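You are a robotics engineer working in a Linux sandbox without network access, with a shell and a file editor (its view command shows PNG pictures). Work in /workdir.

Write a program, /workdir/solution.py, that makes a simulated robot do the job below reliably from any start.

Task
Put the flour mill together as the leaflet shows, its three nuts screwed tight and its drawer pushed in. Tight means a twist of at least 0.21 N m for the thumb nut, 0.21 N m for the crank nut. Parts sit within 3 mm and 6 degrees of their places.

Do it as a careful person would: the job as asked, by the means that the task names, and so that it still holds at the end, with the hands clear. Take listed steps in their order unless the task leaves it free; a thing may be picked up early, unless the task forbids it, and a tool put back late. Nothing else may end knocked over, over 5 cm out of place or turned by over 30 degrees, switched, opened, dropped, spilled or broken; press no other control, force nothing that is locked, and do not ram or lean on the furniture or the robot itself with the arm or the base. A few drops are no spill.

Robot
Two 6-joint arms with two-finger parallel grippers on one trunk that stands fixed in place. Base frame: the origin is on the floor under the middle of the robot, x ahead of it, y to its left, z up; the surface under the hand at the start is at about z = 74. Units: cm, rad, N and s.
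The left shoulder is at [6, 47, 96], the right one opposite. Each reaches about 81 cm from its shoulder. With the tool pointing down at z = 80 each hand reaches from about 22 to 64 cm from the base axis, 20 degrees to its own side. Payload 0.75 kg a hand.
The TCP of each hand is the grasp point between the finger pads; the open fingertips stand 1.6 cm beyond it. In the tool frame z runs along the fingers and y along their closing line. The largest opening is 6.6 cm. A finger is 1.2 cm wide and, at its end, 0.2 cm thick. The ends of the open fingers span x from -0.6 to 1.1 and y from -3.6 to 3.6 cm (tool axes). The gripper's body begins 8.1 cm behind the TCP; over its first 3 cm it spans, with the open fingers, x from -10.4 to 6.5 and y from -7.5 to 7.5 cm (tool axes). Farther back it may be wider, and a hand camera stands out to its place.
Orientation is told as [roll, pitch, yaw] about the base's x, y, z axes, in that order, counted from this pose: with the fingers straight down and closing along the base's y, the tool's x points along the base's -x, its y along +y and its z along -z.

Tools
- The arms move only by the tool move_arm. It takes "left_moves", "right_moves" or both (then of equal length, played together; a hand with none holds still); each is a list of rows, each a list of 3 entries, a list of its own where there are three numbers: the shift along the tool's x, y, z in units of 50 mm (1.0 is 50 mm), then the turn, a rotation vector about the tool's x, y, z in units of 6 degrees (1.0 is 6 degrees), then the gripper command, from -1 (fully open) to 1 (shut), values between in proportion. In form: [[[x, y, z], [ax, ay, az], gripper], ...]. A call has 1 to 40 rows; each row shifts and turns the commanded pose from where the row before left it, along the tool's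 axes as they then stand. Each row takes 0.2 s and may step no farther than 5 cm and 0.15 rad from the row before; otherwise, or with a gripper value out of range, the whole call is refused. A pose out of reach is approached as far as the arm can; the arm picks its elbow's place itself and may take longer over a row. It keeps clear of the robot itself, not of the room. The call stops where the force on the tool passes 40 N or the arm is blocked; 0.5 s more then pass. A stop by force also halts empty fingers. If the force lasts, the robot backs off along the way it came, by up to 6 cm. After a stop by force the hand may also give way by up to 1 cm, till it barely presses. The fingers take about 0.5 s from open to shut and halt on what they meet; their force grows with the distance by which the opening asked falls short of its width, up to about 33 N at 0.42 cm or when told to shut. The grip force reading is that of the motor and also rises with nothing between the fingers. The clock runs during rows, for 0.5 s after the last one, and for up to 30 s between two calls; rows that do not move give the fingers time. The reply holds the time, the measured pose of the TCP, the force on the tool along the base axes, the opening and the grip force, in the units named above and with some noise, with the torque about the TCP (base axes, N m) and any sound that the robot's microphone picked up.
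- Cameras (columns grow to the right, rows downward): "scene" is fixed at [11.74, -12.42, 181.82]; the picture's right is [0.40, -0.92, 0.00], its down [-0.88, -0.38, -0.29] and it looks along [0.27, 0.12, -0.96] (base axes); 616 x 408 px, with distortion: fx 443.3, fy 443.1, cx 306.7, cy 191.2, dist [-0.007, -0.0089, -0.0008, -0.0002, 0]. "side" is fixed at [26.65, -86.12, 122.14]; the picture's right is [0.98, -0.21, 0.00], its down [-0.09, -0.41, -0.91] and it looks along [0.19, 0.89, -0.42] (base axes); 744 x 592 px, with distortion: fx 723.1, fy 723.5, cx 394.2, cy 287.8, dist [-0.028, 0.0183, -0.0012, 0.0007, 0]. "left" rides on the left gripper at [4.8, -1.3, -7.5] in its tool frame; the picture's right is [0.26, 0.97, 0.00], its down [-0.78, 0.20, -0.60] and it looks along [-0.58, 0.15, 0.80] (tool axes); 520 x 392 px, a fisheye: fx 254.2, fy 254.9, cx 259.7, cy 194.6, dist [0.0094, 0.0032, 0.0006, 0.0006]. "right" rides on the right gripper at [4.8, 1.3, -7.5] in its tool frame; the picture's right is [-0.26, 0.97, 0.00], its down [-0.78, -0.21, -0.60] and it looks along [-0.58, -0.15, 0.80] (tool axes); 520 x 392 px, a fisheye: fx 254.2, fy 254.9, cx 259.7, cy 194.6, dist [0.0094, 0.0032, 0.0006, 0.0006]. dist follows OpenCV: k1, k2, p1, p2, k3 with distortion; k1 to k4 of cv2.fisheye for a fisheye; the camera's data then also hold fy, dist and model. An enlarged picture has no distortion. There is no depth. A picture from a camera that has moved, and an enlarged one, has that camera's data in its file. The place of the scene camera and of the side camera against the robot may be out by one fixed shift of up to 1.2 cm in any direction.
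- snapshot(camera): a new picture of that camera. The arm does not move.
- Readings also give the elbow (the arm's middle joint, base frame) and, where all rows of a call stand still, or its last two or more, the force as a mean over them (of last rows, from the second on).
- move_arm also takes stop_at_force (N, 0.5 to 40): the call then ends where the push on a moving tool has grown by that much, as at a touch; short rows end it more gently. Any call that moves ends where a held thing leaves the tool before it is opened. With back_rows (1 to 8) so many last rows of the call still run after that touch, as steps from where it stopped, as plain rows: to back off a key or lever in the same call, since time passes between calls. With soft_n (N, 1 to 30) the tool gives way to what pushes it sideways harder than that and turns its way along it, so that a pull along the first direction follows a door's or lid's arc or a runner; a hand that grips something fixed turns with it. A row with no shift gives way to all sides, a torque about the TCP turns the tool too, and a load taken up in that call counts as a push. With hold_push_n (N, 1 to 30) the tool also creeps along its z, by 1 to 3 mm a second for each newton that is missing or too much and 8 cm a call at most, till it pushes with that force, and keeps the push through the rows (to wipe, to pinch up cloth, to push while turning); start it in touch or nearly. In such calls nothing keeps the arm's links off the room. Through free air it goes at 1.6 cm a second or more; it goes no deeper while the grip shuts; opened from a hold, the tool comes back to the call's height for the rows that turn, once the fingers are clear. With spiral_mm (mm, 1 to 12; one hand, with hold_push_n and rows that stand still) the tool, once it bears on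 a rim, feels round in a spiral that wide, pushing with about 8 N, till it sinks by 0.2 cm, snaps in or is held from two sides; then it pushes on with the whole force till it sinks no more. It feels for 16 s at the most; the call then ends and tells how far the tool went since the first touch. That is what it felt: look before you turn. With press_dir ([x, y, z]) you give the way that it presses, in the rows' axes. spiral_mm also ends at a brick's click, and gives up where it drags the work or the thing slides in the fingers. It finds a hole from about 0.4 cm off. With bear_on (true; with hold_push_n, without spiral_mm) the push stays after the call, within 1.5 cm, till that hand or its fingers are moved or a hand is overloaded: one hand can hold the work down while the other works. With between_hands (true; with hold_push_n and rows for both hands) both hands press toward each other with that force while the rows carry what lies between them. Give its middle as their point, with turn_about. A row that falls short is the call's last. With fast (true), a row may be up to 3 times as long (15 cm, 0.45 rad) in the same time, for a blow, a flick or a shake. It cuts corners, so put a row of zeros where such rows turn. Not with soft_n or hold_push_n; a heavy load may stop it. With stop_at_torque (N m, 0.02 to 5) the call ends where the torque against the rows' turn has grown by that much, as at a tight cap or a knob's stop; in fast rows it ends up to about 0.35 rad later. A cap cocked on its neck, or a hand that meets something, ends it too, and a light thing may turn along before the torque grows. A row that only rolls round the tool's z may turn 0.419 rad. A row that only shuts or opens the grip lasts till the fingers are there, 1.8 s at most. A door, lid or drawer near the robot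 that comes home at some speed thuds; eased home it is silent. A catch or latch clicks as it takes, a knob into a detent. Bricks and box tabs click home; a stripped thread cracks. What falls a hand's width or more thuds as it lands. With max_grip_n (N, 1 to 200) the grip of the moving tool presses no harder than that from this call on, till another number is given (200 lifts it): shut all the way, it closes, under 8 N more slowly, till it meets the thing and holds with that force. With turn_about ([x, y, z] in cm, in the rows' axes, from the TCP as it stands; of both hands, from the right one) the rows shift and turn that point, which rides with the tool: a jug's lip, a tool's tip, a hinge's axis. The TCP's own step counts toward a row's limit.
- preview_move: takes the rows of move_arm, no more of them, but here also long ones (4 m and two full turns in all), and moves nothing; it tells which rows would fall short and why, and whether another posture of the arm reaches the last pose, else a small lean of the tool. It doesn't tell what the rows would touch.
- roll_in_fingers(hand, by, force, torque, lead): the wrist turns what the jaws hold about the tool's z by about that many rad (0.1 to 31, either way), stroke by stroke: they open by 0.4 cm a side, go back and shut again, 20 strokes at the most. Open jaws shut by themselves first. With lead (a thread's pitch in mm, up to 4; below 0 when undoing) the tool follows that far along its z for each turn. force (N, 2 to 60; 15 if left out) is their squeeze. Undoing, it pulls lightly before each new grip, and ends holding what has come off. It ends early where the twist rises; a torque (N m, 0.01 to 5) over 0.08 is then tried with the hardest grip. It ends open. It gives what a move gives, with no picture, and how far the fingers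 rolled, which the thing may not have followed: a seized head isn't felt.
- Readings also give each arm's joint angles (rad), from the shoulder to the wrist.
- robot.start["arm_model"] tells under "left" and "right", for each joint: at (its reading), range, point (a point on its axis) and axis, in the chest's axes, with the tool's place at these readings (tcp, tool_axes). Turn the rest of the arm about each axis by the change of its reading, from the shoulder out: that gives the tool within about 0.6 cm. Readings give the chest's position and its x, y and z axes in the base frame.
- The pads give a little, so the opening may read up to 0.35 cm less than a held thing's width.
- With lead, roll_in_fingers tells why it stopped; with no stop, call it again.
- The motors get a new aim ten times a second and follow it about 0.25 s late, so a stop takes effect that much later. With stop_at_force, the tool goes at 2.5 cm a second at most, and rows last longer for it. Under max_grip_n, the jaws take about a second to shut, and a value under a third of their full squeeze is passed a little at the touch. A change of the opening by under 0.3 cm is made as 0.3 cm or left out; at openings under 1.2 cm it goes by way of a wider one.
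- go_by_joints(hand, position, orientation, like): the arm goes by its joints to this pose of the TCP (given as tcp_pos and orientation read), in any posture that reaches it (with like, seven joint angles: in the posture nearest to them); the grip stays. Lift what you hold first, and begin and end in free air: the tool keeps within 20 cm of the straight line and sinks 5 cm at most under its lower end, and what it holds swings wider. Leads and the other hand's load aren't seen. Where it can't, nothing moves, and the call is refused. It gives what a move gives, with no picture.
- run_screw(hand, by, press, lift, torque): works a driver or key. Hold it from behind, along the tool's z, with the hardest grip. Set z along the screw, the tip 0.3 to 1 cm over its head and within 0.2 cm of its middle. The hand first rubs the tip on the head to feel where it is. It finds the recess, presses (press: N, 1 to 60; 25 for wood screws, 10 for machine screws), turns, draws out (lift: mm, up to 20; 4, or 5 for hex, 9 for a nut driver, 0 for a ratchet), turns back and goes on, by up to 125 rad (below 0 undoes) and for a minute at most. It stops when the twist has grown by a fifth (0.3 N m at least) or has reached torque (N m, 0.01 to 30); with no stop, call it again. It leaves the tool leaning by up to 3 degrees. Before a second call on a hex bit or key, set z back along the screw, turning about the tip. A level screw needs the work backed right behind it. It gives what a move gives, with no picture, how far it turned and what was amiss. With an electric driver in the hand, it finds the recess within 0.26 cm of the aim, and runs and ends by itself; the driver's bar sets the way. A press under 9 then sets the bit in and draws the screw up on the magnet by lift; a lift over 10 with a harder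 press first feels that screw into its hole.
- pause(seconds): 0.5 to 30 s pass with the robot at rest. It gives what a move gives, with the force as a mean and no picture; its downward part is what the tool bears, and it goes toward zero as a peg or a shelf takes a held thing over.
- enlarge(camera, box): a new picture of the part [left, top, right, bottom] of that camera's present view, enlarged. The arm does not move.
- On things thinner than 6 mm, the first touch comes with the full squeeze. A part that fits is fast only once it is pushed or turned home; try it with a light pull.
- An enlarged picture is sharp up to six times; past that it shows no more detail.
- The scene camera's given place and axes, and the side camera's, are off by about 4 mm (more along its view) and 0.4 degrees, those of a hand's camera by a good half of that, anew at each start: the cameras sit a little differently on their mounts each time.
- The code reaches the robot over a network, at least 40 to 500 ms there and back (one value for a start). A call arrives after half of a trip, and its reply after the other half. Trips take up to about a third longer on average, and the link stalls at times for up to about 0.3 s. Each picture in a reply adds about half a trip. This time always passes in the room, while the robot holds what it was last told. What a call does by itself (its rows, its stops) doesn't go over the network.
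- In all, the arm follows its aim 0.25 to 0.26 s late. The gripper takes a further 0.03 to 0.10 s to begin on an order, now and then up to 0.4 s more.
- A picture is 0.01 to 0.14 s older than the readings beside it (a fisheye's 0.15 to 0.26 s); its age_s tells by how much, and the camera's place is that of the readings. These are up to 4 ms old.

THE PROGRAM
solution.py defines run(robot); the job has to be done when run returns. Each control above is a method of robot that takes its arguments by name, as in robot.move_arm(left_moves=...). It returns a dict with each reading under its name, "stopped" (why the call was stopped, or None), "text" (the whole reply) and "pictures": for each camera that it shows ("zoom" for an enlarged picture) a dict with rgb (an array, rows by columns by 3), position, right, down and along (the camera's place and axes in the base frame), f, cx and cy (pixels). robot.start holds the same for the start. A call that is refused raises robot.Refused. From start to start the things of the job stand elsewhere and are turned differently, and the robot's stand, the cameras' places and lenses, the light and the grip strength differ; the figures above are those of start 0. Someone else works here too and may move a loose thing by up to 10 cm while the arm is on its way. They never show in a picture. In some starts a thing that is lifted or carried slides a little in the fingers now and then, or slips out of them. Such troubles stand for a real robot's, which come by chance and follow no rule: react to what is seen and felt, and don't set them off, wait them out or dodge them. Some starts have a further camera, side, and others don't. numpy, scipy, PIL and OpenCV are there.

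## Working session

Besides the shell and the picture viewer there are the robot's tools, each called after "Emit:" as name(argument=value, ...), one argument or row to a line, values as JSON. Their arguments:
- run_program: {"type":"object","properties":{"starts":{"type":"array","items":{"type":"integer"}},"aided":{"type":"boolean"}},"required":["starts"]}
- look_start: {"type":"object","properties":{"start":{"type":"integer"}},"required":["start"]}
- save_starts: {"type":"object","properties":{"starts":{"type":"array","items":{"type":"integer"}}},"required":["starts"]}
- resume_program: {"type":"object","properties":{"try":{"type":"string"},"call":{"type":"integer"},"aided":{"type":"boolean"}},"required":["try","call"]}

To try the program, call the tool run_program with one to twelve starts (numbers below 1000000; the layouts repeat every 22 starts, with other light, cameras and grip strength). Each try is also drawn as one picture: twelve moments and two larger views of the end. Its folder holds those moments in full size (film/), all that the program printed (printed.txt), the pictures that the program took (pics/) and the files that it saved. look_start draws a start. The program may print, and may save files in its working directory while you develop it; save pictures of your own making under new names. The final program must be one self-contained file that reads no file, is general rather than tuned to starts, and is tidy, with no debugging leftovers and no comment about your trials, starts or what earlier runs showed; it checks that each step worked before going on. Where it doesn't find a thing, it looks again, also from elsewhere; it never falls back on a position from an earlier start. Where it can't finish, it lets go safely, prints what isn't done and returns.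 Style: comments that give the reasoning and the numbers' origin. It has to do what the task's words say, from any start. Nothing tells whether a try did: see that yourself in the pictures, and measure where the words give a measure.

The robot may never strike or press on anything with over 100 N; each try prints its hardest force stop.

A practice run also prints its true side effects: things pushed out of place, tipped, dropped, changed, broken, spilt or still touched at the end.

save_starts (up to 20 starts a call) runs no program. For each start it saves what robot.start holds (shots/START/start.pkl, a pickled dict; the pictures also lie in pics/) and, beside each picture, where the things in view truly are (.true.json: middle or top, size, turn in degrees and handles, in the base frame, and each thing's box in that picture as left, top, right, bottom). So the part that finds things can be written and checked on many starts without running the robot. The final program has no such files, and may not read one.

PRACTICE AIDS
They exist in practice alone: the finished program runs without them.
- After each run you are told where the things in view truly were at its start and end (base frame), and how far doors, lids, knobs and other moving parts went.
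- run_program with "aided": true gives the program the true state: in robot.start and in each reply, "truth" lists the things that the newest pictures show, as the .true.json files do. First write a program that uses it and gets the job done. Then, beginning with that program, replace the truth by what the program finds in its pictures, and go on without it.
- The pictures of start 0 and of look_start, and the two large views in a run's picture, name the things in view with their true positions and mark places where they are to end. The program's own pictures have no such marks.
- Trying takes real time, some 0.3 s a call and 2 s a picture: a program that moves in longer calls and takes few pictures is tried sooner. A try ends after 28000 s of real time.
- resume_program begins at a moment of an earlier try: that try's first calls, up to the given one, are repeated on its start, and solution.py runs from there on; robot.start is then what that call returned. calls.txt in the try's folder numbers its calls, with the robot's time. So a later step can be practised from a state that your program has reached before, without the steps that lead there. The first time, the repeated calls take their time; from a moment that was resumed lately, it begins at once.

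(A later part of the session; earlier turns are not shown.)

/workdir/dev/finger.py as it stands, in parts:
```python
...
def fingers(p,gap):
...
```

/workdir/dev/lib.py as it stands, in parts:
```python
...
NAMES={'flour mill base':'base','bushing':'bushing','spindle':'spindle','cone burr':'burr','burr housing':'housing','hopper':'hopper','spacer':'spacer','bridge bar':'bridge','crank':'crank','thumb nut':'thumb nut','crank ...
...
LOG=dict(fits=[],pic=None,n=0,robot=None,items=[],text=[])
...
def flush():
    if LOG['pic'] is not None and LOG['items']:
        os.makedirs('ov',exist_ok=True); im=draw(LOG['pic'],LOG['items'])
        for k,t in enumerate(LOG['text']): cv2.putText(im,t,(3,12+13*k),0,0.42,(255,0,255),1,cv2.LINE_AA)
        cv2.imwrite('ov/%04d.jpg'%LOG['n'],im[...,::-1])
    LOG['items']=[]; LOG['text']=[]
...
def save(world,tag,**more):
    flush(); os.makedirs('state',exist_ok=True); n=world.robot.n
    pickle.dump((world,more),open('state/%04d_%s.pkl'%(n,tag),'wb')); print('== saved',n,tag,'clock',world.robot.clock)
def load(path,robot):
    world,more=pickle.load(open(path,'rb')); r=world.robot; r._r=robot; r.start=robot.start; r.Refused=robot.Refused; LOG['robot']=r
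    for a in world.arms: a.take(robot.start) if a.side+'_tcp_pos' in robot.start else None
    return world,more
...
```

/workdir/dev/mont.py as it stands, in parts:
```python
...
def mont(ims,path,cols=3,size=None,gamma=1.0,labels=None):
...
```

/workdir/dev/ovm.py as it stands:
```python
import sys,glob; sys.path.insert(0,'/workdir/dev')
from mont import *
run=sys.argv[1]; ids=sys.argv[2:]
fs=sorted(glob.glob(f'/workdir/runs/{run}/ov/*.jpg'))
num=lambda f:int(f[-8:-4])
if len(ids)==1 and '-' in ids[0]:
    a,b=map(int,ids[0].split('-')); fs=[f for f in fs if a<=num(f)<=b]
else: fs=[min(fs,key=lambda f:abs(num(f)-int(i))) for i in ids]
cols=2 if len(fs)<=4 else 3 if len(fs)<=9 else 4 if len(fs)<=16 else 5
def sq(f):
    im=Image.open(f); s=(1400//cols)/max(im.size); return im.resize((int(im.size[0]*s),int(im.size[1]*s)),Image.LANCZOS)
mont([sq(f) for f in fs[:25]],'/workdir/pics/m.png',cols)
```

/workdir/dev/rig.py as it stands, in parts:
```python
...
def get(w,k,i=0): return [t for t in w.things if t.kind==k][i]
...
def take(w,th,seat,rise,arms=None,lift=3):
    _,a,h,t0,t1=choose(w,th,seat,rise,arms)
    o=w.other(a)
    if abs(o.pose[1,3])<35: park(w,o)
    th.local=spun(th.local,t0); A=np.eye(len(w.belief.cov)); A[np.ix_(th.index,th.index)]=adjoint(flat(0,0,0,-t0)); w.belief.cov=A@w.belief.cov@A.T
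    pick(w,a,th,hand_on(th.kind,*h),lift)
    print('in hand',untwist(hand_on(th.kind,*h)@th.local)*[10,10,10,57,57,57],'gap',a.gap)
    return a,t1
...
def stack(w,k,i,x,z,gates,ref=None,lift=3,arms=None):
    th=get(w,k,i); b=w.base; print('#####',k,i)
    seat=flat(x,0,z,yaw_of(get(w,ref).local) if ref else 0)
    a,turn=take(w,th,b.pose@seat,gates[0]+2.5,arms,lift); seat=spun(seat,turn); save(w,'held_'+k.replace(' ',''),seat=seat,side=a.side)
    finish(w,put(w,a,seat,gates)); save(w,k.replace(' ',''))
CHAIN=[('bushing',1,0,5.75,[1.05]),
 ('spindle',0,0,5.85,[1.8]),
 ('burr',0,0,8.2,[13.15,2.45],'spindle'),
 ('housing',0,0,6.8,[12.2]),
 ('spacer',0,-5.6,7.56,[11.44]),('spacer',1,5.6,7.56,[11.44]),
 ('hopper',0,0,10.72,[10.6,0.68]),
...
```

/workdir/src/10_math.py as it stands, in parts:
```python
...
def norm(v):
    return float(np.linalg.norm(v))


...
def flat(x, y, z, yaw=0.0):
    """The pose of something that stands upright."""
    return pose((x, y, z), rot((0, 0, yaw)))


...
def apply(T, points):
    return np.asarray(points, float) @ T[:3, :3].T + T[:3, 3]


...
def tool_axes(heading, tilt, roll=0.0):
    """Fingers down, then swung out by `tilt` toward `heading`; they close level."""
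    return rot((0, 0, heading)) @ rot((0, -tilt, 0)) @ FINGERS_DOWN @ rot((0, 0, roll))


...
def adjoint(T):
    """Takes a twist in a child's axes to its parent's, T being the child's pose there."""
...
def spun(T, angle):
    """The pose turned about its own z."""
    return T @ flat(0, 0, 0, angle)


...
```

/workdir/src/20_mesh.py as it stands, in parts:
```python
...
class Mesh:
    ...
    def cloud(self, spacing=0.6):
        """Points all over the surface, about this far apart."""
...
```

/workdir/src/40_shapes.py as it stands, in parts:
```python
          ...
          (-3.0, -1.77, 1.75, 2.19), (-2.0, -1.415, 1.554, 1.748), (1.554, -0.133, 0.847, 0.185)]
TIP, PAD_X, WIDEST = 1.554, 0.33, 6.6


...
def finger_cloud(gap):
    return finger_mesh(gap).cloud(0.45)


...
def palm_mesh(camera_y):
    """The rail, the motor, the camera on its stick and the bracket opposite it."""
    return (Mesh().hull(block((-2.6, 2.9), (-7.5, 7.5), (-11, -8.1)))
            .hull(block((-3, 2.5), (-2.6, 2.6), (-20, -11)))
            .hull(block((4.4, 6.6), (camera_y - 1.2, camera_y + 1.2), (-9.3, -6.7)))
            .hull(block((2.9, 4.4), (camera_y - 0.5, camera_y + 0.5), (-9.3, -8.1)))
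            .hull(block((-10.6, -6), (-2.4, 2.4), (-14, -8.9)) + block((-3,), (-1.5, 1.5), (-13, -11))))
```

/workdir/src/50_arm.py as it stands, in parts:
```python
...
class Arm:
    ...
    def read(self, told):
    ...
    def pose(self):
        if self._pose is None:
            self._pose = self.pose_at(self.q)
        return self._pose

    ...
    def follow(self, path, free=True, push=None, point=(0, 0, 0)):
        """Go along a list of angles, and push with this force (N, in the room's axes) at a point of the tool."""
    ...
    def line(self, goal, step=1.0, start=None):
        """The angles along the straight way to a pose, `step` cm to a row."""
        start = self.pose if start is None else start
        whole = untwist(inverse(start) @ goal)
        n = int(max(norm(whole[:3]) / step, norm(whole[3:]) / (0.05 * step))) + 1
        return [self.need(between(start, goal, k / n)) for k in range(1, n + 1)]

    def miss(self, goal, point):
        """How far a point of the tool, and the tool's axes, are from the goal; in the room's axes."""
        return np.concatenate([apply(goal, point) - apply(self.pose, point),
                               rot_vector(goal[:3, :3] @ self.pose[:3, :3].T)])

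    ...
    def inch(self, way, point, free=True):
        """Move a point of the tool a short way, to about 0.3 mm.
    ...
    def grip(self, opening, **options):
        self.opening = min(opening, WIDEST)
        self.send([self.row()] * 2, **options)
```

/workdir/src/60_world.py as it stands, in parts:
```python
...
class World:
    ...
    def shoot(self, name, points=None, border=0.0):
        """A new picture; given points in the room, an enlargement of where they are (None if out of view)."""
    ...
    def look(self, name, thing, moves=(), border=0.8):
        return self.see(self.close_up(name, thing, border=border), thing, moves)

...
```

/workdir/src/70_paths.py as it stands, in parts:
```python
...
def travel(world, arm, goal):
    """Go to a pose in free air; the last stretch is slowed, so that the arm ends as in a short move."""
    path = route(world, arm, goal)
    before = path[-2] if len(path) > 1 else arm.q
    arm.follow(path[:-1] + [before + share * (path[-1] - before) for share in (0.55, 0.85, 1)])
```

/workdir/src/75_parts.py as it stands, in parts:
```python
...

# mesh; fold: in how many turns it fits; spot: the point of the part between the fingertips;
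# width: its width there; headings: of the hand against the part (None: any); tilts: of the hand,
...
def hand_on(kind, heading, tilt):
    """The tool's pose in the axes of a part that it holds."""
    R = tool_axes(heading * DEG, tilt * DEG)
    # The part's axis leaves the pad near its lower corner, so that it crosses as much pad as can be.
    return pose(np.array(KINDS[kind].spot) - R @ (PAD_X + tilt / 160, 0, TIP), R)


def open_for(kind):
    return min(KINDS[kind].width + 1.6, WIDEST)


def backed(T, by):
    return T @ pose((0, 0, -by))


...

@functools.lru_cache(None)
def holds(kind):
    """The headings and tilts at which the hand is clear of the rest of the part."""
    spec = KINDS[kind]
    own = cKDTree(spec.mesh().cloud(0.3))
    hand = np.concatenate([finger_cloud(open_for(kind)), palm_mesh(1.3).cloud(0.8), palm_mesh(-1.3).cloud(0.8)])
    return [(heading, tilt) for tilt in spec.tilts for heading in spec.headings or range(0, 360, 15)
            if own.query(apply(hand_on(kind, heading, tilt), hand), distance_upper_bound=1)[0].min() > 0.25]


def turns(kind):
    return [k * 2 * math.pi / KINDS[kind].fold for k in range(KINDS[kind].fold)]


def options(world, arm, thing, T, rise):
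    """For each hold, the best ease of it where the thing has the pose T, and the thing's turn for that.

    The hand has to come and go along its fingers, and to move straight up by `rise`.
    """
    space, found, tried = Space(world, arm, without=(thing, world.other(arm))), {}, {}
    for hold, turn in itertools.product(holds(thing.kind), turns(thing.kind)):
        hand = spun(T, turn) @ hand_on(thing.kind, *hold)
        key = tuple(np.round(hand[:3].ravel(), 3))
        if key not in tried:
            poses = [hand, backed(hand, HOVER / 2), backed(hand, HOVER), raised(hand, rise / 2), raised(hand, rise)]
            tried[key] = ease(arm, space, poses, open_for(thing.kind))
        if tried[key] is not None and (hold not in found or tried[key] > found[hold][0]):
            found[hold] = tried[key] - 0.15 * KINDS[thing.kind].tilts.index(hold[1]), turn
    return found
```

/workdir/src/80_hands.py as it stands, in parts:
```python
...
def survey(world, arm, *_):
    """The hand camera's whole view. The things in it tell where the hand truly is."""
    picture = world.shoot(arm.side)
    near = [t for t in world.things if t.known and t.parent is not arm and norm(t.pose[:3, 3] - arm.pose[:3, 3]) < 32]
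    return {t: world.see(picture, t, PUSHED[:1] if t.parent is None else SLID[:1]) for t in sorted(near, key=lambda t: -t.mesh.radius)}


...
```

View /workdir/pics/m0.png

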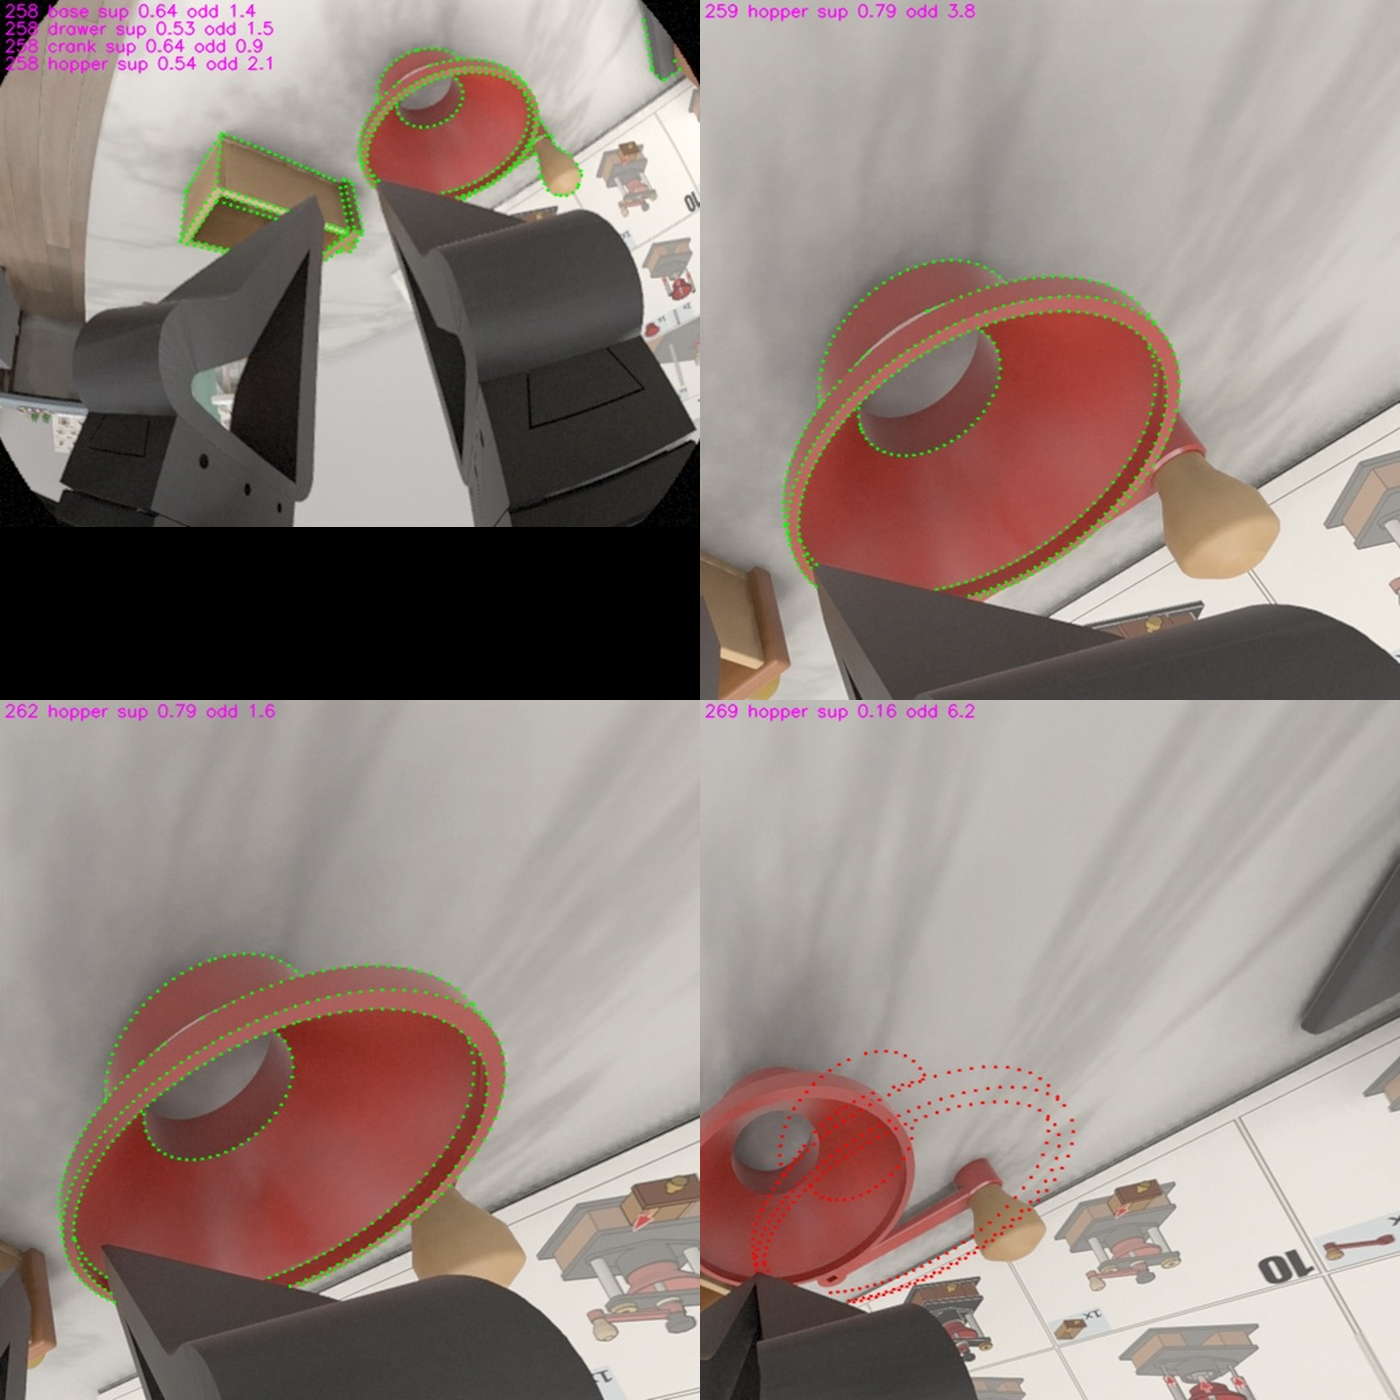

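View /workdir/pics/m.png

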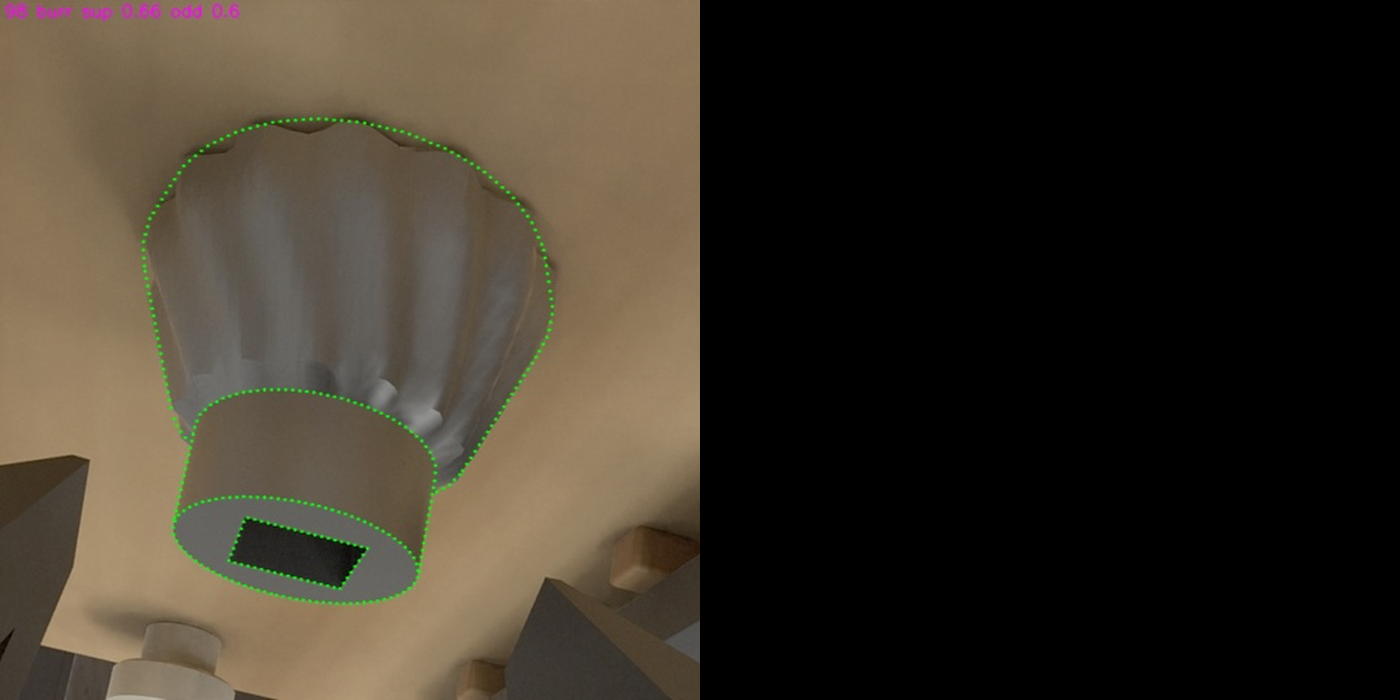

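```bash
cd /workdir; cat dev/mont.py; cat > solution.py <<'E'
import sys; sys.path.insert(0,'/workdir/dev')
from rig import *
def tr(w,kind,cam,pts):
    p=w.shoot(cam,pts,2.0); LOG['k']=LOG.get('k',0)+1
    cv2.imwrite('w%02d.png'%LOG['k'],p.rgb[...,::-1])
    print('   ',[(t['centre'],t['yaw'],t['tilt']) for t in w.robot.last_truth if NAMES.get(t['name'])==kind])
def run(robot):
    w,more=load('/workdir/runs/026_start1/state/0090_spindle.pkl',robot)
    th=get(w,'burr'); arm=w.arms[0]; hand=hand_on('burr',0,42); th.local=spun(th.local,math.pi)
    A=np.eye(len(w.belief.cov)); A[np.ix_(th.index,th.index)]=adjoint(flat(0,0,0,-math.pi)); w.belief.cov=A@w.belief.cov@A.T
    tip=(PAD_X,0,TIP)
    arm.grip(open_for('burr'))
    travel(w,arm,backed(th.pose@hand,HOVER)); survey(w,arm); w.look('left',th,PUSHED,border=1.5)
    arm.follow(arm.line(backed(th.pose@hand,2.0))); w.look('left',th,PUSHED)
    pts=apply(th.pose,th.cloud)
    tr(w,'burr','left',pts)
    arm.follow(arm.line(backed(th.pose@hand,0.6),0.5)); print(arm.miss(th.pose@hand,tip)); tr(w,'burr','left',pts)
    for _ in range(4):
        way=arm.miss(th.pose@hand,tip)[:3]; print('way',way)
        if norm(way)<0.1: break
        arm.inch(way,tip)
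    tr(w,'burr','left',pts)
    arm.grip(0); print('gap',arm.gap,arm.reply['text'][-300:]); tr(w,'burr','left',pts)
    flush()
E
```

```text
import numpy as np
from PIL import Image, ImageDraw
def mont(ims,path,cols=3,size=None,gamma=1.0,labels=None):
    ims=[Image.fromarray(np.uint8(255*(np.asarray(i)[...,:3]/255.)**gamma)) for i in ims]
    if size: ims=[i.resize((size,int(size*i.size[1]/i.size[0])),Image.LANCZOS) for i in ims]
    w=max(i.size[0] for i in ims); h=max(i.size[1] for i in ims)
    W=Image.new('RGB',(w*cols,h*((len(ims)+cols-1)//cols)))
    for j,i in enumerate(ims):
        if labels: ImageDraw.Draw(i).text((3,3),str(labels[j]),fill=(255,255,0))
        W.paste(i,((j%cols)*w,(j//cols)*h))
    W.save(path)
```

Emit:
resume_program(
  try="026_start1",
  call=90,
  aided=true,
)

```text
start 1: the program ran to its end; ended at 144 s after 21 calls; force stops 0; side effects: fm cone is still touched; picture: runs/027_start1/film.png
truly, at the start (base frame, cm): flour mill base middle [47.1, 3.9, 83.5], turned -89.0 degrees; flour drawer middle [44.0, -38.8, 76.2], turned -135.0 degrees; bushing middle [42.9, 41.7, 76.9], turned -100.0 degrees; bushing middle [41.8, 35.8, 76.9], turned -100.0 degrees; spindle middle [47.0, 24.8, 82.1], turned -100.0 degrees; cone burr middle [40.0, 28.5, 77.6], turned -100.0 degrees; burr housing middle [31.1, -22.8, 76.3], turned -43.0 degrees; hopper middle [31.6, -8.6, 76.6], turned 73.0 degrees; spacer middle [50.2, 40.4, 80.4], turned -100.0 degrees; spacer middle [49.2, 34.5, 80.4], turned -100.0 degrees; bridge bar middle [34.4, 37.2, 77.2], turned -100.0 degrees; crank middle [44.9, -22.5, 76.9], turned 71.0 degrees; thumb nut middle [50.8, -11.6, 74.7], turned 104.0 degrees; thumb nut middle [31.7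, 4.8, 74.7], turned 103.0 degrees; crank nut middle [32.8, 25.2, 77.3], turned 80.0 degrees; mill parts board middle [41.3, 32.9, 76.0], turned -100.0 degrees
truly, at the end (base frame, cm): flour mill base middle [47.1, 3.9, 83.5], turned -89.0 degrees; flour drawer middle [44.0, -38.8, 76.2], turned -135.0 degrees; bushing middle [42.9, 41.7, 76.9], turned -100.0 degrees; bushing middle [47.1, 4.0, 80.7], turned -149.0 degrees; spindle middle [47.2, 4.0, 87.6], turned 2.0 degrees; cone burr middle [40.2, 29.1, 77.6], turned -103.0 degrees; burr housing middle [31.1, -22.8, 76.3], turned -43.0 degrees; hopper middle [31.6, -8.6, 76.6], turned 73.0 degrees; spacer middle [50.2, 40.4, 80.4], turned -100.0 degrees; spacer middle [49.2, 34.5, 80.4], turned -100.0 degrees; bridge bar middle [34.4, 37.2, 77.2], turned -100.0 degrees; crank middle [44.9, -22.5, 76.9], turned 71.0 degrees; thumb nut middle [50.8, -11.6, 74.7], turned 104.0 degrees; thumb nut middle [31.7, 4.8, 74.7], turned 103.0 degrees; crank nut middle [32.8, 25.2, 77.3], turned 80.0 degrees; mill parts board middle [41.3, 32.9, 76.0], turned -100.0 degrees
   fit 94 board     le f 254 sup 0.71 odd 1.5 n  214 d [1.4 0.4 0.3 0.1 0.  0.1] 0.05s
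   fit 94 bridge    le f 254 sup 0.60 odd 1.6 n  175 d [-0.7 -0.4  0.1  0.  -0.  -0. ] 0.01s
   fit 94 spacer    le f 254 sup 0.41 odd 0.8 n   47 d [ 0.1  0.3  0.  -0.   0.  -0. ] 0.01s
   fit 94 spacer    le f 254 sup 0.46 odd 0.4 n   46 d [-1.   0.9  0.   0.  -0.   0.3] 0.01s
   fit 94 burr      le f 254 sup 0.69 odd 0.7 n  196 d [ 0.3 -0.1 -0.   0.   0.   0.1] 0.01s
   fit 94 crank nut le f 254 sup 0.76 odd 1.8 n  105 d [ 0.7  0.4  0.1  0.   0.  -0.1] 0.01s
   fit 94 bushing   le f 254 sup 0.63 odd 0.5 n   96 d [-0.   0.2  0.1 -0.   0.  -0. ] 0.01s
   fit 95 burr      le f 845 sup 0.68 odd 2.4 n  260 d [ 0.1  0.2  0.1 -0.1 -0.   0.1] 0.03s
   fit 98 burr      le f 869 sup 0.67 odd 0.9 n  333 d [ 0.1 -0.2 -0.3 -0.  -0.   0.1] 0.07s
    [([40.0, 28.5, 77.6], -100.0, 0)]
[ 0.01  0.37 -0.47  0.   -0.   -0.  ]
    [([40.0, 28.5, 77.6], -100.0, 0)]
way [-0.02  0.28 -0.44]
way [-0.14  0.03 -0.05]
way [ 0.07 -0.13  0.1 ]
way [ 0.2  -0.09  0.06]
    [([40.0, 28.5, 77.6], -100.0, 0)]
gap 2.26 p: 2.99
right_grip_force: 0.0
right_joint angles: [-0.234, -0.468, 0.0, 1.885, 0.003, 1.726, -0.232]
right_elbow: [-2.01, -45.08, 125.5]
left joints allow a turn about the tool's z of: [5.411, -0.524]
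chest position: [-0.01, 0.0, 95.99]
chest axes: [[1.0, 0.0, 0.0], [0.0, 1.0, 0.0], [0.0, 0.0, 1.0]]
    [([40.2, 29.1, 77.6], -103.0, 0)]
```

```bash
cd /workdir; python3 - <<'E'
import sys; sys.path.insert(0,'dev')
from mont import *
import glob
mont([Image.open(f) for f in sorted(glob.glob('runs/027_start1/w*.png'))],'pics/m.png',2,size=650)
E
```

```text
(no output)
```

View /workdir/pics/m.png

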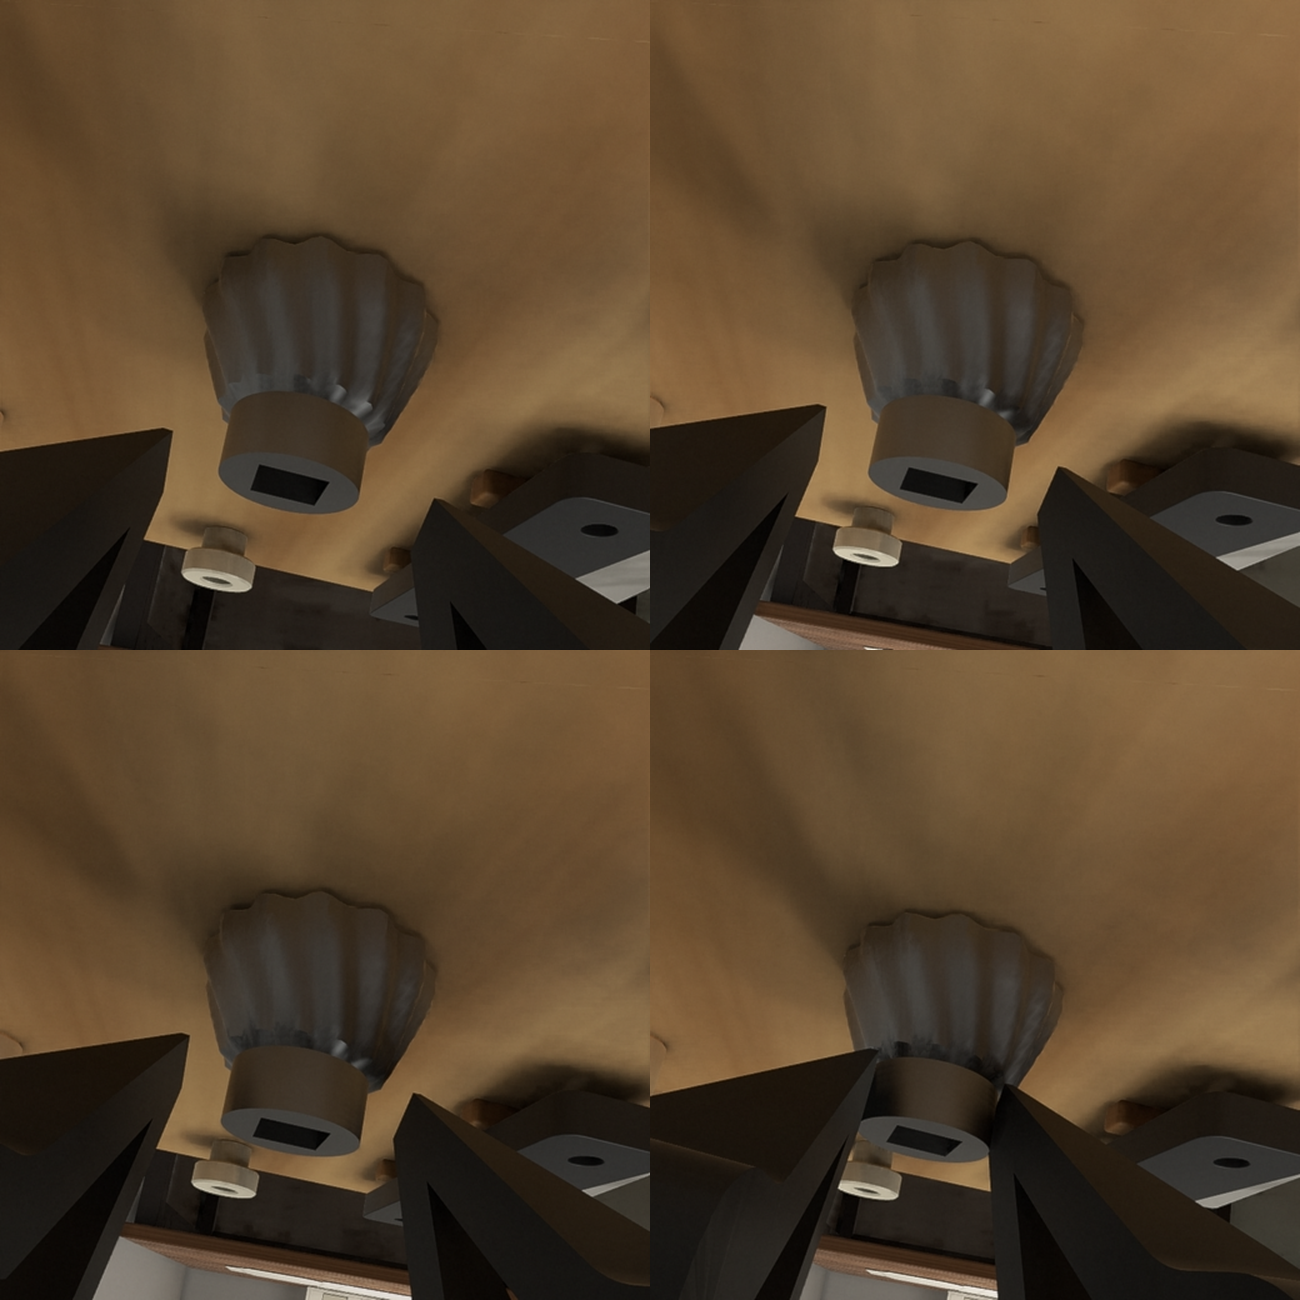

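```bash
cd /workdir; python3 - <<'E'
import re
s=open('src/75_parts.py').read()
a=s.index('# mesh; fold'); b=s.index('def backed')
s=s[:a]+'''def pinches(spot, tilts, headings=range(0, 360, 15)):
    """Holds across a part, the fingers' lowest corner level with `spot`: {name: (tool's pose, toll)}.

    A tilted hand reaches farther, and its camera sees the part's foot; the best tilt comes first.
    The more it is tilted, the farther ahead the corner goes, or a round part would be squeezed out.
    """
    holds = {}
    for heading, tilt in itertools.product(headings, tilts):
        R = tool_axes(heading * DEG, tilt * DEG)
        corner = apply(flat(*spot, heading * DEG), (tilt / 70 - 0.49, 0, 0))
        holds[heading, tilt] = pose(corner - R @ CORNER, R), 0.15 * tilts.index(tilt)
    return holds


def wall_pinches():
    """The hopper is too wide for the hand: one finger goes inside its funnel, along the wall's slope."""
    holds = {}
    for roll, swing in itertools.product((90, -90), (0, 20, -20)):
        R = tool_axes(0, 35.5 * DEG, roll * DEG) @ rot((0, swing * DEG, 0))
        holds[roll, swing] = pose((-3.28, 0, 3.4) - R @ (PAD_X, 0, TIP), R), abs(swing) / 50
    return holds


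# fold: in how many turns a part fits; width: between the fingers.
Kind = collections.namedtuple("Kind", "mesh fold width holds")
ROUND = 24
KINDS = {
    "base": Kind(base_mesh, 1, 0, {}),
    "board": Kind(board_mesh, 1, 0, {}),
    "bushing": Kind(bushing_mesh, ROUND, 2.6, pinches((0, 0, 1.17), (35, 42, 25, 15), (0,))),
    "spindle": Kind(spindle_mesh, 4, 1.0, pinches((0, 0, 7.8), (42, 35, 50, 25))),
    "burr": Kind(burr_mesh, 4, 2.4, pinches((0, 0, 2.3), (35, 42, 48))),
    "housing": Kind(housing_mesh, 2, 5.8, pinches((0, 0, 2.6), (42, 35, 48))),
    "hopper": Kind(hopper_mesh, ROUND, 0.3, wall_pinches()),
    "spacer": Kind(spacer_mesh, ROUND, 1.6, pinches((0, 0, 6.1), (42, 35, 50, 25), (0,))),
    "bridge": Kind(bridge_mesh, 2, 3.0, pinches((0, 0, 0.0), (35, 25, 42, 15), (0,))),
    "crank": Kind(crank_mesh, 1, 1.3, pinches((4.5, 0, 0.7), (20, 30, 10, 40), (0, 180))),
    "thumb nut": Kind(thumb_nut_mesh, ROUND, 2.8, pinches((0, 0, 0.5), (35, 42, 25, 15), (0,))),
    "crank nut": Kind(crank_nut_mesh, ROUND, 2.95, pinches((0, 0, 1.3), (35, 42, 25, 15), (0,))),
    "drawer": Kind(drawer_mesh, 1, 5.8, pinches((0, -1, 2.5), (35, 25, 42, 15), (90, 270))),
}
HOVER = 6.0      # from this far back along the fingers the hand's camera has a part in the middle of its view


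def hand_on(kind, hold):
    """The tool's pose in the axes of a part that it holds."""
    return KINDS[kind].holds[hold][0]


def open_for(kind):
    return min(KINDS[kind].width + 1.6, WIDEST)


'''+s[b:]
a=s.index('@functools.lru_cache(None)\ndef holds'); b=s.index('def turns')
s=s[:a]+'''@functools.lru_cache(None)
def holds(kind):
    """The holds at which the hand is clear of the rest of the part."""
    own = cKDTree(KINDS[kind].mesh().cloud(0.3))
    hand = np.concatenate([finger_cloud(open_for(kind)), palm_mesh(1.3).cloud(0.8), palm_mesh(-1.3).cloud(0.8)])
    return [hold for hold in KINDS[kind].holds
            if own.query(apply(hand_on(kind, hold), hand), distance_upper_bound=1)[0].min() > 0.25]


'''+s[b:]
s=s.replace('hand_on(thing.kind, *hold)','hand_on(thing.kind, hold)').replace('''        if tried[key] is not None and (hold not in found or tried[key] > found[hold][0]):
            found[hold] = tried[key] - 0.15 * KINDS[thing.kind].tilts.index(hold[1]), turn
''','''        if tried[key] is not None:
            found[hold] = max(found.get(hold, (-np.inf,)), (tried[key] - KINDS[thing.kind].holds[hold][1], turn))
''')
open('src/75_parts.py','w').write(s)
s=open('src/40_shapes.py').read()
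s=s.replace("TIP, PAD_X, WIDEST = 1.554, 0.33, 6.6","TIP, PAD_X, WIDEST = 1.554, 0.33, 6.6\nCORNER = (0.847, 0, TIP)           # the corner of the fingertips that is lowest when the hand is tilted")
open('src/40_shapes.py','w').write(s)
s=open('dev/rig.py').read()
s=s.replace("hand_on(th.kind,*h)","hand_on(th.kind,h)")
open('dev/rig.py','w').write(s)
E
python3 - <<'E'
import sys; sys.path.insert(0,'/workdir/dev')
from lib import *
for k in KINDS: 
    if KINDS[k].holds: print(k,len(holds(k)),len(KINDS[k].holds))
E
cat > solution.py <<'E'
import sys; sys.path.insert(0,'/workdir/dev')
from rig import *
def run(robot):
    w,more=load('/workdir/runs/026_start0/state/0252_spacer.pkl',robot)
    try:
        for step in CHAIN[6:]: stack(w,*step)
    except Trouble as t:
        print('TROUBLE',t); save(w,'trouble')
E
```

```text
bushing 4 4
spindle 96 96
burr 72 72
housing 72 72
hopper 6 6
spacer 4 4
bridge 4 4
crank 8 8
thumb nut 4 4
crank nut 4 4
drawer 7 8
```

Emit:
resume_program(
  try="026_start0",
  call=252,
  aided=true,
)

```text
start 0: the program ran to its end; ended at 479 s after 142 calls; force stops 0; side effects: none; picture: runs/028_start0/film.png
truly, at the start (base frame, cm): flour mill base middle [46.5, -2.0, 83.5], turned -92.0 degrees; flour drawer middle [38.0, -36.5, 76.2], turned 87.0 degrees; bushing middle [46.3, 39.1, 76.9], turned -93.0 degrees; bushing middle [46.0, 33.1, 76.9], turned -93.0 degrees; spindle middle [52.5, 22.8, 82.1], turned -93.0 degrees; cone burr middle [45.1, 25.7, 77.6], turned -93.0 degrees; burr housing middle [29.4, -10.7, 76.3], turned -30.0 degrees; hopper middle [39.7, -24.7, 76.6], turned -153.0 degrees; spacer middle [53.8, 38.8, 80.4], turned -93.0 degrees; spacer middle [53.5, 32.8, 80.4], turned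 -93.0 degrees; bridge bar middle [38.5, 33.5, 77.2], turned -93.0 degrees; crank middle [48.8, -26.3, 76.9], turned 87.0 degrees; thumb nut middle [34.8, 11.6, 74.7], turned 65.0 degrees; thumb nut middle [30.4, 1.7, 74.7], turned -32.0 degrees; crank nut middle [38.4, 21.5, 77.3], turned 87.0 degrees; mill parts board middle [45.9, 30.1, 76.0], turned -93.0 degrees
truly, at the end (base frame, cm): flour mill base middle [46.5, -2.0, 83.5], turned -92.0 degrees; flour drawer middle [38.0, -36.5, 76.2], turned 87.0 degrees; bushing middle [46.5, -2.0, 91.3], turned 133.0 degrees; spindle middle [46.5, -2.0, 87.6], turned 178.0 degrees; cone burr middle [46.6, -2.0, 83.8], turned 178.0 degrees; burr housing middle [46.6, -1.9, 83.1], turned 88.0 degrees; hopper middle [46.5, -2.0, 87.4], turned -93.0 degrees; spacer middle [46.7, 3.6, 86.0], turned 176.0 degrees; spacer middle [46.3, -7.6, 86.0], turned -180.0 degrees; bridge bar middle [46.5, -2.0, 90.9], turned 88.0 degrees; crank middle [48.8, -26.3, 76.9], turned 87.0 degrees; thumb nut middle [34.8, 11.6, 74.7], turned 65.0 degrees; thumb nut middle [30.4, 1.7, 74.7], turned -32.0 degrees; crank nut middle [38.4, 21.5, 77.3], turned 87.0 degrees; flour mill leaflet middle [64.9, -21.7, 87.3], turned -89.0 degrees; pusher middle [36.1, -63.8, 79.6], turned -90.0 degrees
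.6 n  145 d [-0.7  0.   0.4  0.   0.2 -0. ] 0.02s
   fit 370 hopper    le f 592 sup 0.79 odd 2.3 n  230 d [ 0.2  0.2  0.1  0.  -0.1 -0.1] 0.03s
   fit 370 bridge    le f 592 sup 0.80 odd 3.1 n  246 d [-0.1  0.3  0.1  0.1 -0.   0.1] 0.03s
  gate 5.04
   fit 373 bushing   le f 740 sup 0.75 odd 0.2 n  338 d [ 0.  0.  0. -0. -0. -0.] 0.07s
   fit 373 base      le f 740 sup 0.78 odd 0.6 n   32 d [-0.   0.2  0.1  0.  -0.   0. ] 0.02s
   fit 373 spindle   le f 740 sup 0.63 odd 1.9 n  154 d [-0.4 -0.2  0.1  0.   0.   0.2] 0.02s
   fit 373 hopper    le f 740 sup 0.85 odd 0.2 n  135 d [ 0.  0. -0.  0. -0.  0.] 0.02s
   fit 373 bridge    le f 740 sup 0.81 odd 1.6 n  155 d [ 0.1  0.1 -0.1 -0.1  0.1  0. ] 0.02s
      over [-0.04 -0.07  5.85] [-0.03 -0.12 -0.17]
      over [0.08 0.04 5.48] [-0.03 -0.17 -0.18]
      sink 5.48 -> 5.18 push 0 [0.05 0.02 5.26] [-0.12 -0.12 -0.19] [1.0, -2.0, 3.1]
      sink 5.26 -> 4.96 push 0 [-0.03  0.02  4.84] [-0.12 -0.   -0.19] [1.4, -1.5, 2.3]
      sink 4.84 -> 4.59 push 0 [-0.02  0.01  4.49] [-0.12 -0.17 -0.2 ] [0.7, -1.6, 2.7]
  gate 1.05
      sink 4.49 -> 2.99 push 0 [-0.   -0.02  2.88] [-0.22  0.12 -0.17] [0.4, -0.2, 2.9]
      sink 2.88 -> 1.80 push 0 [ 0.04 -0.05  1.7 ] [-0.23  0.18 -0.19] [1.3, -0.7, 2.7]
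   fit 382 bushing   le f 758 sup 0.66 odd 0.4 n  306 d [-0.1 -0.  -0.  -0.   0.1 -0. ] 0.07s
   fit 382 spindle   le f 758 sup 0.63 odd 3.9 n   96 d [-0.   0.3 -0.2  0.3  0.3 -0.1] 0.02s
   fit 382 hopper    le f 758 sup 0.81 odd 4.6 n  124 d [ 0.4  0.5  0.   0.3 -0.3 -0. ] 0.03s
   fit 382 bridge    le f 758 sup 0.66 odd 4.4 n  238 d [ 0.4  0.6 -0.3 -0.1 -0.  -0. ] 0.03s
      over [-0.07  0.01  1.26] [-0.66  0.08 -0.31]
      sink 1.26 -> 0.96 push 0 [0.01 0.05 1.1 ] [-0.57  0.08 -0.36] [-2.0, 1.6, 4.0]
      sink 1.10 -> 0.80 push 0 [0.06 0.03 1.06] [-0.57 -0.15 -0.36] [0.3, 1.6, 10.8]
      sink 1.06 -> 0.76 push 2 [0.04 0.04 1.08] [-0.02 -0.22  0.29] [-4.1, 5.1, 7.4]
      wiggle [-0.24  0.06  0.36] [-0.14  0.7   0.03]
      sink 0.36 -> 0.10 push 0 [-0.08  0.04  0.15] [-0.14  0.93  0.15] [-6.7, 9.7, 0.8]
   seat [-0.1   0.01  0.12] [-0.43  0.14  0.12]
   fit 393 bushing   le f1278 sup 0.77 odd 0.5 n  358 d [ 0.5 -0.   0.   0.2 -0.6  0.3] 0.07s
True rel [-0.05 -0.03 16.44] lean 0.5 yaw 45.4
   truth bushing [46.5, -2.0, 91.3] yaw 133.0 tilt 0 | belief [46.57 -1.95 91.39] yaw -46.9 tilt 0.6
   truth base [46.5, -2.0, 83.5] yaw -92.0 tilt 0 | belief [46.62 -2.01 83.5 ] yaw -92.3 tilt 0.1
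== saved 394 bushing clock 478.4
```

```bash
cd /workdir; grep -v '   fit' runs/028_start0/printed.txt | cut -c1-130 | head -80; python3 dev/ovm.py 028_start0 268 275 282 310 322 330 340 352 370
```

```text
##### hopper 0
choose hopper (np.float64(-0.2), 'right', (-90, 0), 90, 90)
in hand [ 0.28  0.17  1.31 -0.27 -2.38 -0.55] gap 0.49
== saved 268 held_hopper clock 320.5
  gate 10.6
      sink 11.60 -> 11.35 push 0 [ 0.24 -0.2  11.2 ] [-0.25  0.04  0.13] [8.2, 14.3, 1.0]
      over [ 0.24 -0.19 11.01] [-0.05 -0.05  0.09]
      over [-0.04  0.04 10.87] [ 0.24 -0.12  0.02]
      sink 10.87 -> 10.57 push 0 [-0.07  0.05 10.6 ] [ 0.13 -0.02  0.24] [5.4, 10.5, 1.5]
      sink 10.60 -> 10.30 push 0 [-0.08 -0.04 10.09] [-0.05  0.15  0.32] [7.4, 12.0, 1.5]
  gate 0.68
      sink 10.09 -> 8.59 push 0 [0.   0.03 8.33] [-0.15  0.03  0.02] [0.8, 1.3, 1.9]
      sink 8.33 -> 6.83 push 0 [-0.06  0.01  6.59] [ 0.09  0.1  -0.24] [0.6, 1.9, 2.4]
      sink 6.59 -> 5.09 push 0 [-0.04  0.08  4.85] [ 0.08  0.25 -0.32] [-0.5, 2.5, 2.0]
      sink 4.85 -> 3.35 push 0 [ 0.03 -0.04  3.13] [-0.19  0.04 -0.38] [0.6, 0.9, 1.6]
      sink 3.13 -> 1.63 push 0 [ 0.01 -0.01  1.42] [-0.14  0.08 -0.4 ] [0.1, 0.7, 2.7]
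      over [ 0.04 -0.01  0.75] [-0.58  0.11 -0.55]
      sink 0.75 -> 0.45 push 0 [0.04 0.08 0.63] [-0.35  0.02 -0.56] [0.7, 2.7, 1.9]
      sink 0.63 -> 0.33 push 0 [0.01 0.1  0.59] [-0.29 -0.08 -0.67] [-0.4, 2.3, 3.5]
      sink 0.59 -> 0.29 push 2 [-0.29  0.13 -0.03] [ 0.19  0.95 -0.36] [6.7, 11.0, -1.8]
   seat [-0.28  0.15 -0.06] [ 0.59  0.87 -0.48]
True rel [ 0.03 -0.07 10.72] lean 0.4 yaw 89.4
   truth hopper [46.5, -2.0, 87.4] yaw -93.0 tilt 0 | belief [46.55 -2.03 87.37] yaw -2.9 tilt 0.3
   truth base [46.5, -2.0, 83.5] yaw -92.0 tilt 0 | belief [46.62 -2.   83.5 ] yaw -92.3 tilt 0.1
== saved 297 hopper clock 350.8
##### bridge 0
choose bridge (np.float64(-1.3), 'left', (0, 35), 180, 0)
in hand [-1.12 -0.01  0.42 -0.24  0.49 -0.25] gap 2.97
== saved 313 held_bridge clock 374.3
  gate 5.0
      over [ 0.02 -0.06  5.53] [-0.19 -0.04 -0.17]
      over [ 0.01 -0.06  5.11] [-0.18 -0.03 -0.17]
      sink 5.11 -> 4.81 push 0 [0.04 0.08 5.12] [ 0.24 -0.26 -0.28] [11.1, -10.3, -1.0]
      sink 5.12 -> 4.82 push 2 [-0.31  0.16  4.5 ] [0.36 0.76 0.12] [9.1, -7.2, -3.4]
  gate 2.64
      sink 4.50 -> 3.39 push 0 [-0.12  0.16  3.55] [0.55 0.26 0.18] [2.1, -1.4, -0.1]
      over [-0.07  0.13  3.39] [0.79 0.26 0.01]
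      over [0.   0.11 3.31] [0.45 0.26 0.07]
      sink 3.31 -> 3.01 push 0 [0.04 0.11 3.38] [ 0.36  0.15 -0.16] [-7.5, 5.6, -3.7]
      sink 3.38 -> 3.08 push 2 [-0.14  0.16  3.31] [ 0.51  0.5  -0.23] [10.1, -9.4, -2.2]
      wiggle [-0.35  0.17  2.73] [ 0.19  1.24 -0.18]
      sink 2.73 -> 2.43 push 0 [-0.07  0.14  2.62] [ 0.5  -0.    0.04] [12.9, -11.8, -2.2]
      sink 2.62 -> 2.32 push 0 [-0.04  0.09  2.35] [ 0.6  -0.11 -0.18] [12.3, -10.9, -1.6]
      sink 2.35 -> 0.85 push 0 [0.05 0.08 1.18] [ 0.6  -0.26 -0.19] [1.2, -0.1, -0.2]
      sink 1.18 -> 0.10 push 0 [0.06 0.11 0.99] [ 0.36 -0.76 -0.06] [1.6, 1.1, 10.1]
      sink 0.99 -> 0.10 push 2 [0.05 0.1  0.99] [ 0.5  -0.65 -0.19] [-6.8, 6.1, 9.8]
      sink 0.99 -> 0.10 push 3 [0.05 0.1  1.  ] [ 1.03 -0.1  -0.13] [-1.0, 2.7, 13.1]
      sink 1.00 -> 0.10 push 4 [0.05 0.1  1.  ] [ 1.08  0.07 -0.21] [-6.9, 6.0, 12.0]
      sink 1.00 -> 0.10 push 6 [0.02 0.1  1.  ] [ 1.52  0.56 -0.33] [-2.6, 0.4, 12.5]
      wiggle [-0.11  0.06  0.71] [ 0.81  0.59 -0.92]
      sink 0.71 -> 0.10 push 0 [-0.01  0.1   0.36] [ 0.61  0.03 -0.42] [-4.6, 3.9, 0.0]
      sink 0.36 -> 0.10 push 0 [-0.01  0.1   0.34] [ 0.61  0.03 -0.31] [-3.2, 5.3, -0.6]
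   seat [-0.07  0.08  0.07] [ 0.62  0.43 -0.31]
True rel [-0.02  0.02 16.4 ] lean 0.2 yaw 0.6
   truth bridge [46.5, -2.0, 90.9] yaw 89.0 tilt 0 | belief [46.63 -1.97 90.9 ] yaw -91.7 tilt 0.1
   truth base [46.5, -2.0, 83.5] yaw -92.0 tilt 0 | belief [46.62 -1.99 83.5 ] yaw -92.3 tilt 0.1
== saved 349 bridge clock 422.8
##### bushing 0
choose bushing (np.float64(-0.61), 'left', (0, 35), 180, 45)
in hand [-0.75  0.05  0.6  -0.14  0.13 -0.54] gap 2.48
== saved 366 held_bushing clock 445.8
  gate 5.04
      over [-0.04 -0.07  5.85] [-0.03 -0.12 -0.17]
      over [0.08 0.04 5.48] [-0.03 -0.17 -0.18]
      sink 5.48 -> 5.18 push 0 [0.05 0.02 5.26] [-0.12 -0.12 -0.19] [1.0, -2.0, 3.1]
      sink 5.26 -> 4.96 push 0 [-0.03  0.02  4.84] [-0.12 -0.   -0.19] [1.4, -1.5, 2.3]
      sink 4.84 -> 4.59 push 0 [-0.02  0.01  4.49] [-0.12 -0.17 -0.2 ] [0.7, -1.6, 2.7]
  gate 1.05
      sink 4.49 -> 2.99 push 0 [-0.   -0.02  2.88] [-0.22  0.12 -0.17] [0.4, -0.2, 2.9]
      sink 2.88 -> 1.80 push 0 [ 0.04 -0.05  1.7 ] [-0.23  0.18 -0.19] [1.3, -0.7, 2.7]
      over [-0.07  0.01  1.26] [-0.66  0.08 -0.31]
      sink 1.26 -> 0.96 push 0 [0.01 0.05 1.1 ] [-0.57  0.08 -0.36] [-2.0, 1.6, 4.0]
      sink 1.10 -> 0.80 push 0 [0.06 0.03 1.06] [-0.57 -0.15 -0.36] [0.3, 1.6, 10.8]
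      sink 1.06 -> 0.76 push 2 [0.04 0.04 1.08] [-0.02 -0.22  0.29] [-4.1, 5.1, 7.4]
      wiggle [-0.24  0.06  0.36] [-0.14  0.7   0.03]
      sink 0.36 -> 0.10 push 0 [-0.08  0.04  0.15] [-0.14  0.93  0.15] [-6.7, 9.7, 0.8]
   seat [-0.1   0.01  0.12] [-0.43  0.14  0.12]
True rel [-0.05 -0.03 16.44] lean 0.5 yaw 45.4
   truth bushing [46.5, -2.0, 91.3] yaw 133.0 tilt 0 | belief [46.57 -1.95 91.39] yaw -46.9 tilt 0.6
   truth base [46.5, -2.0, 83.5] yaw -92.0 tilt 0 | belief [46.62 -2.01 83.5 ] yaw -92.3 tilt 0.1
```

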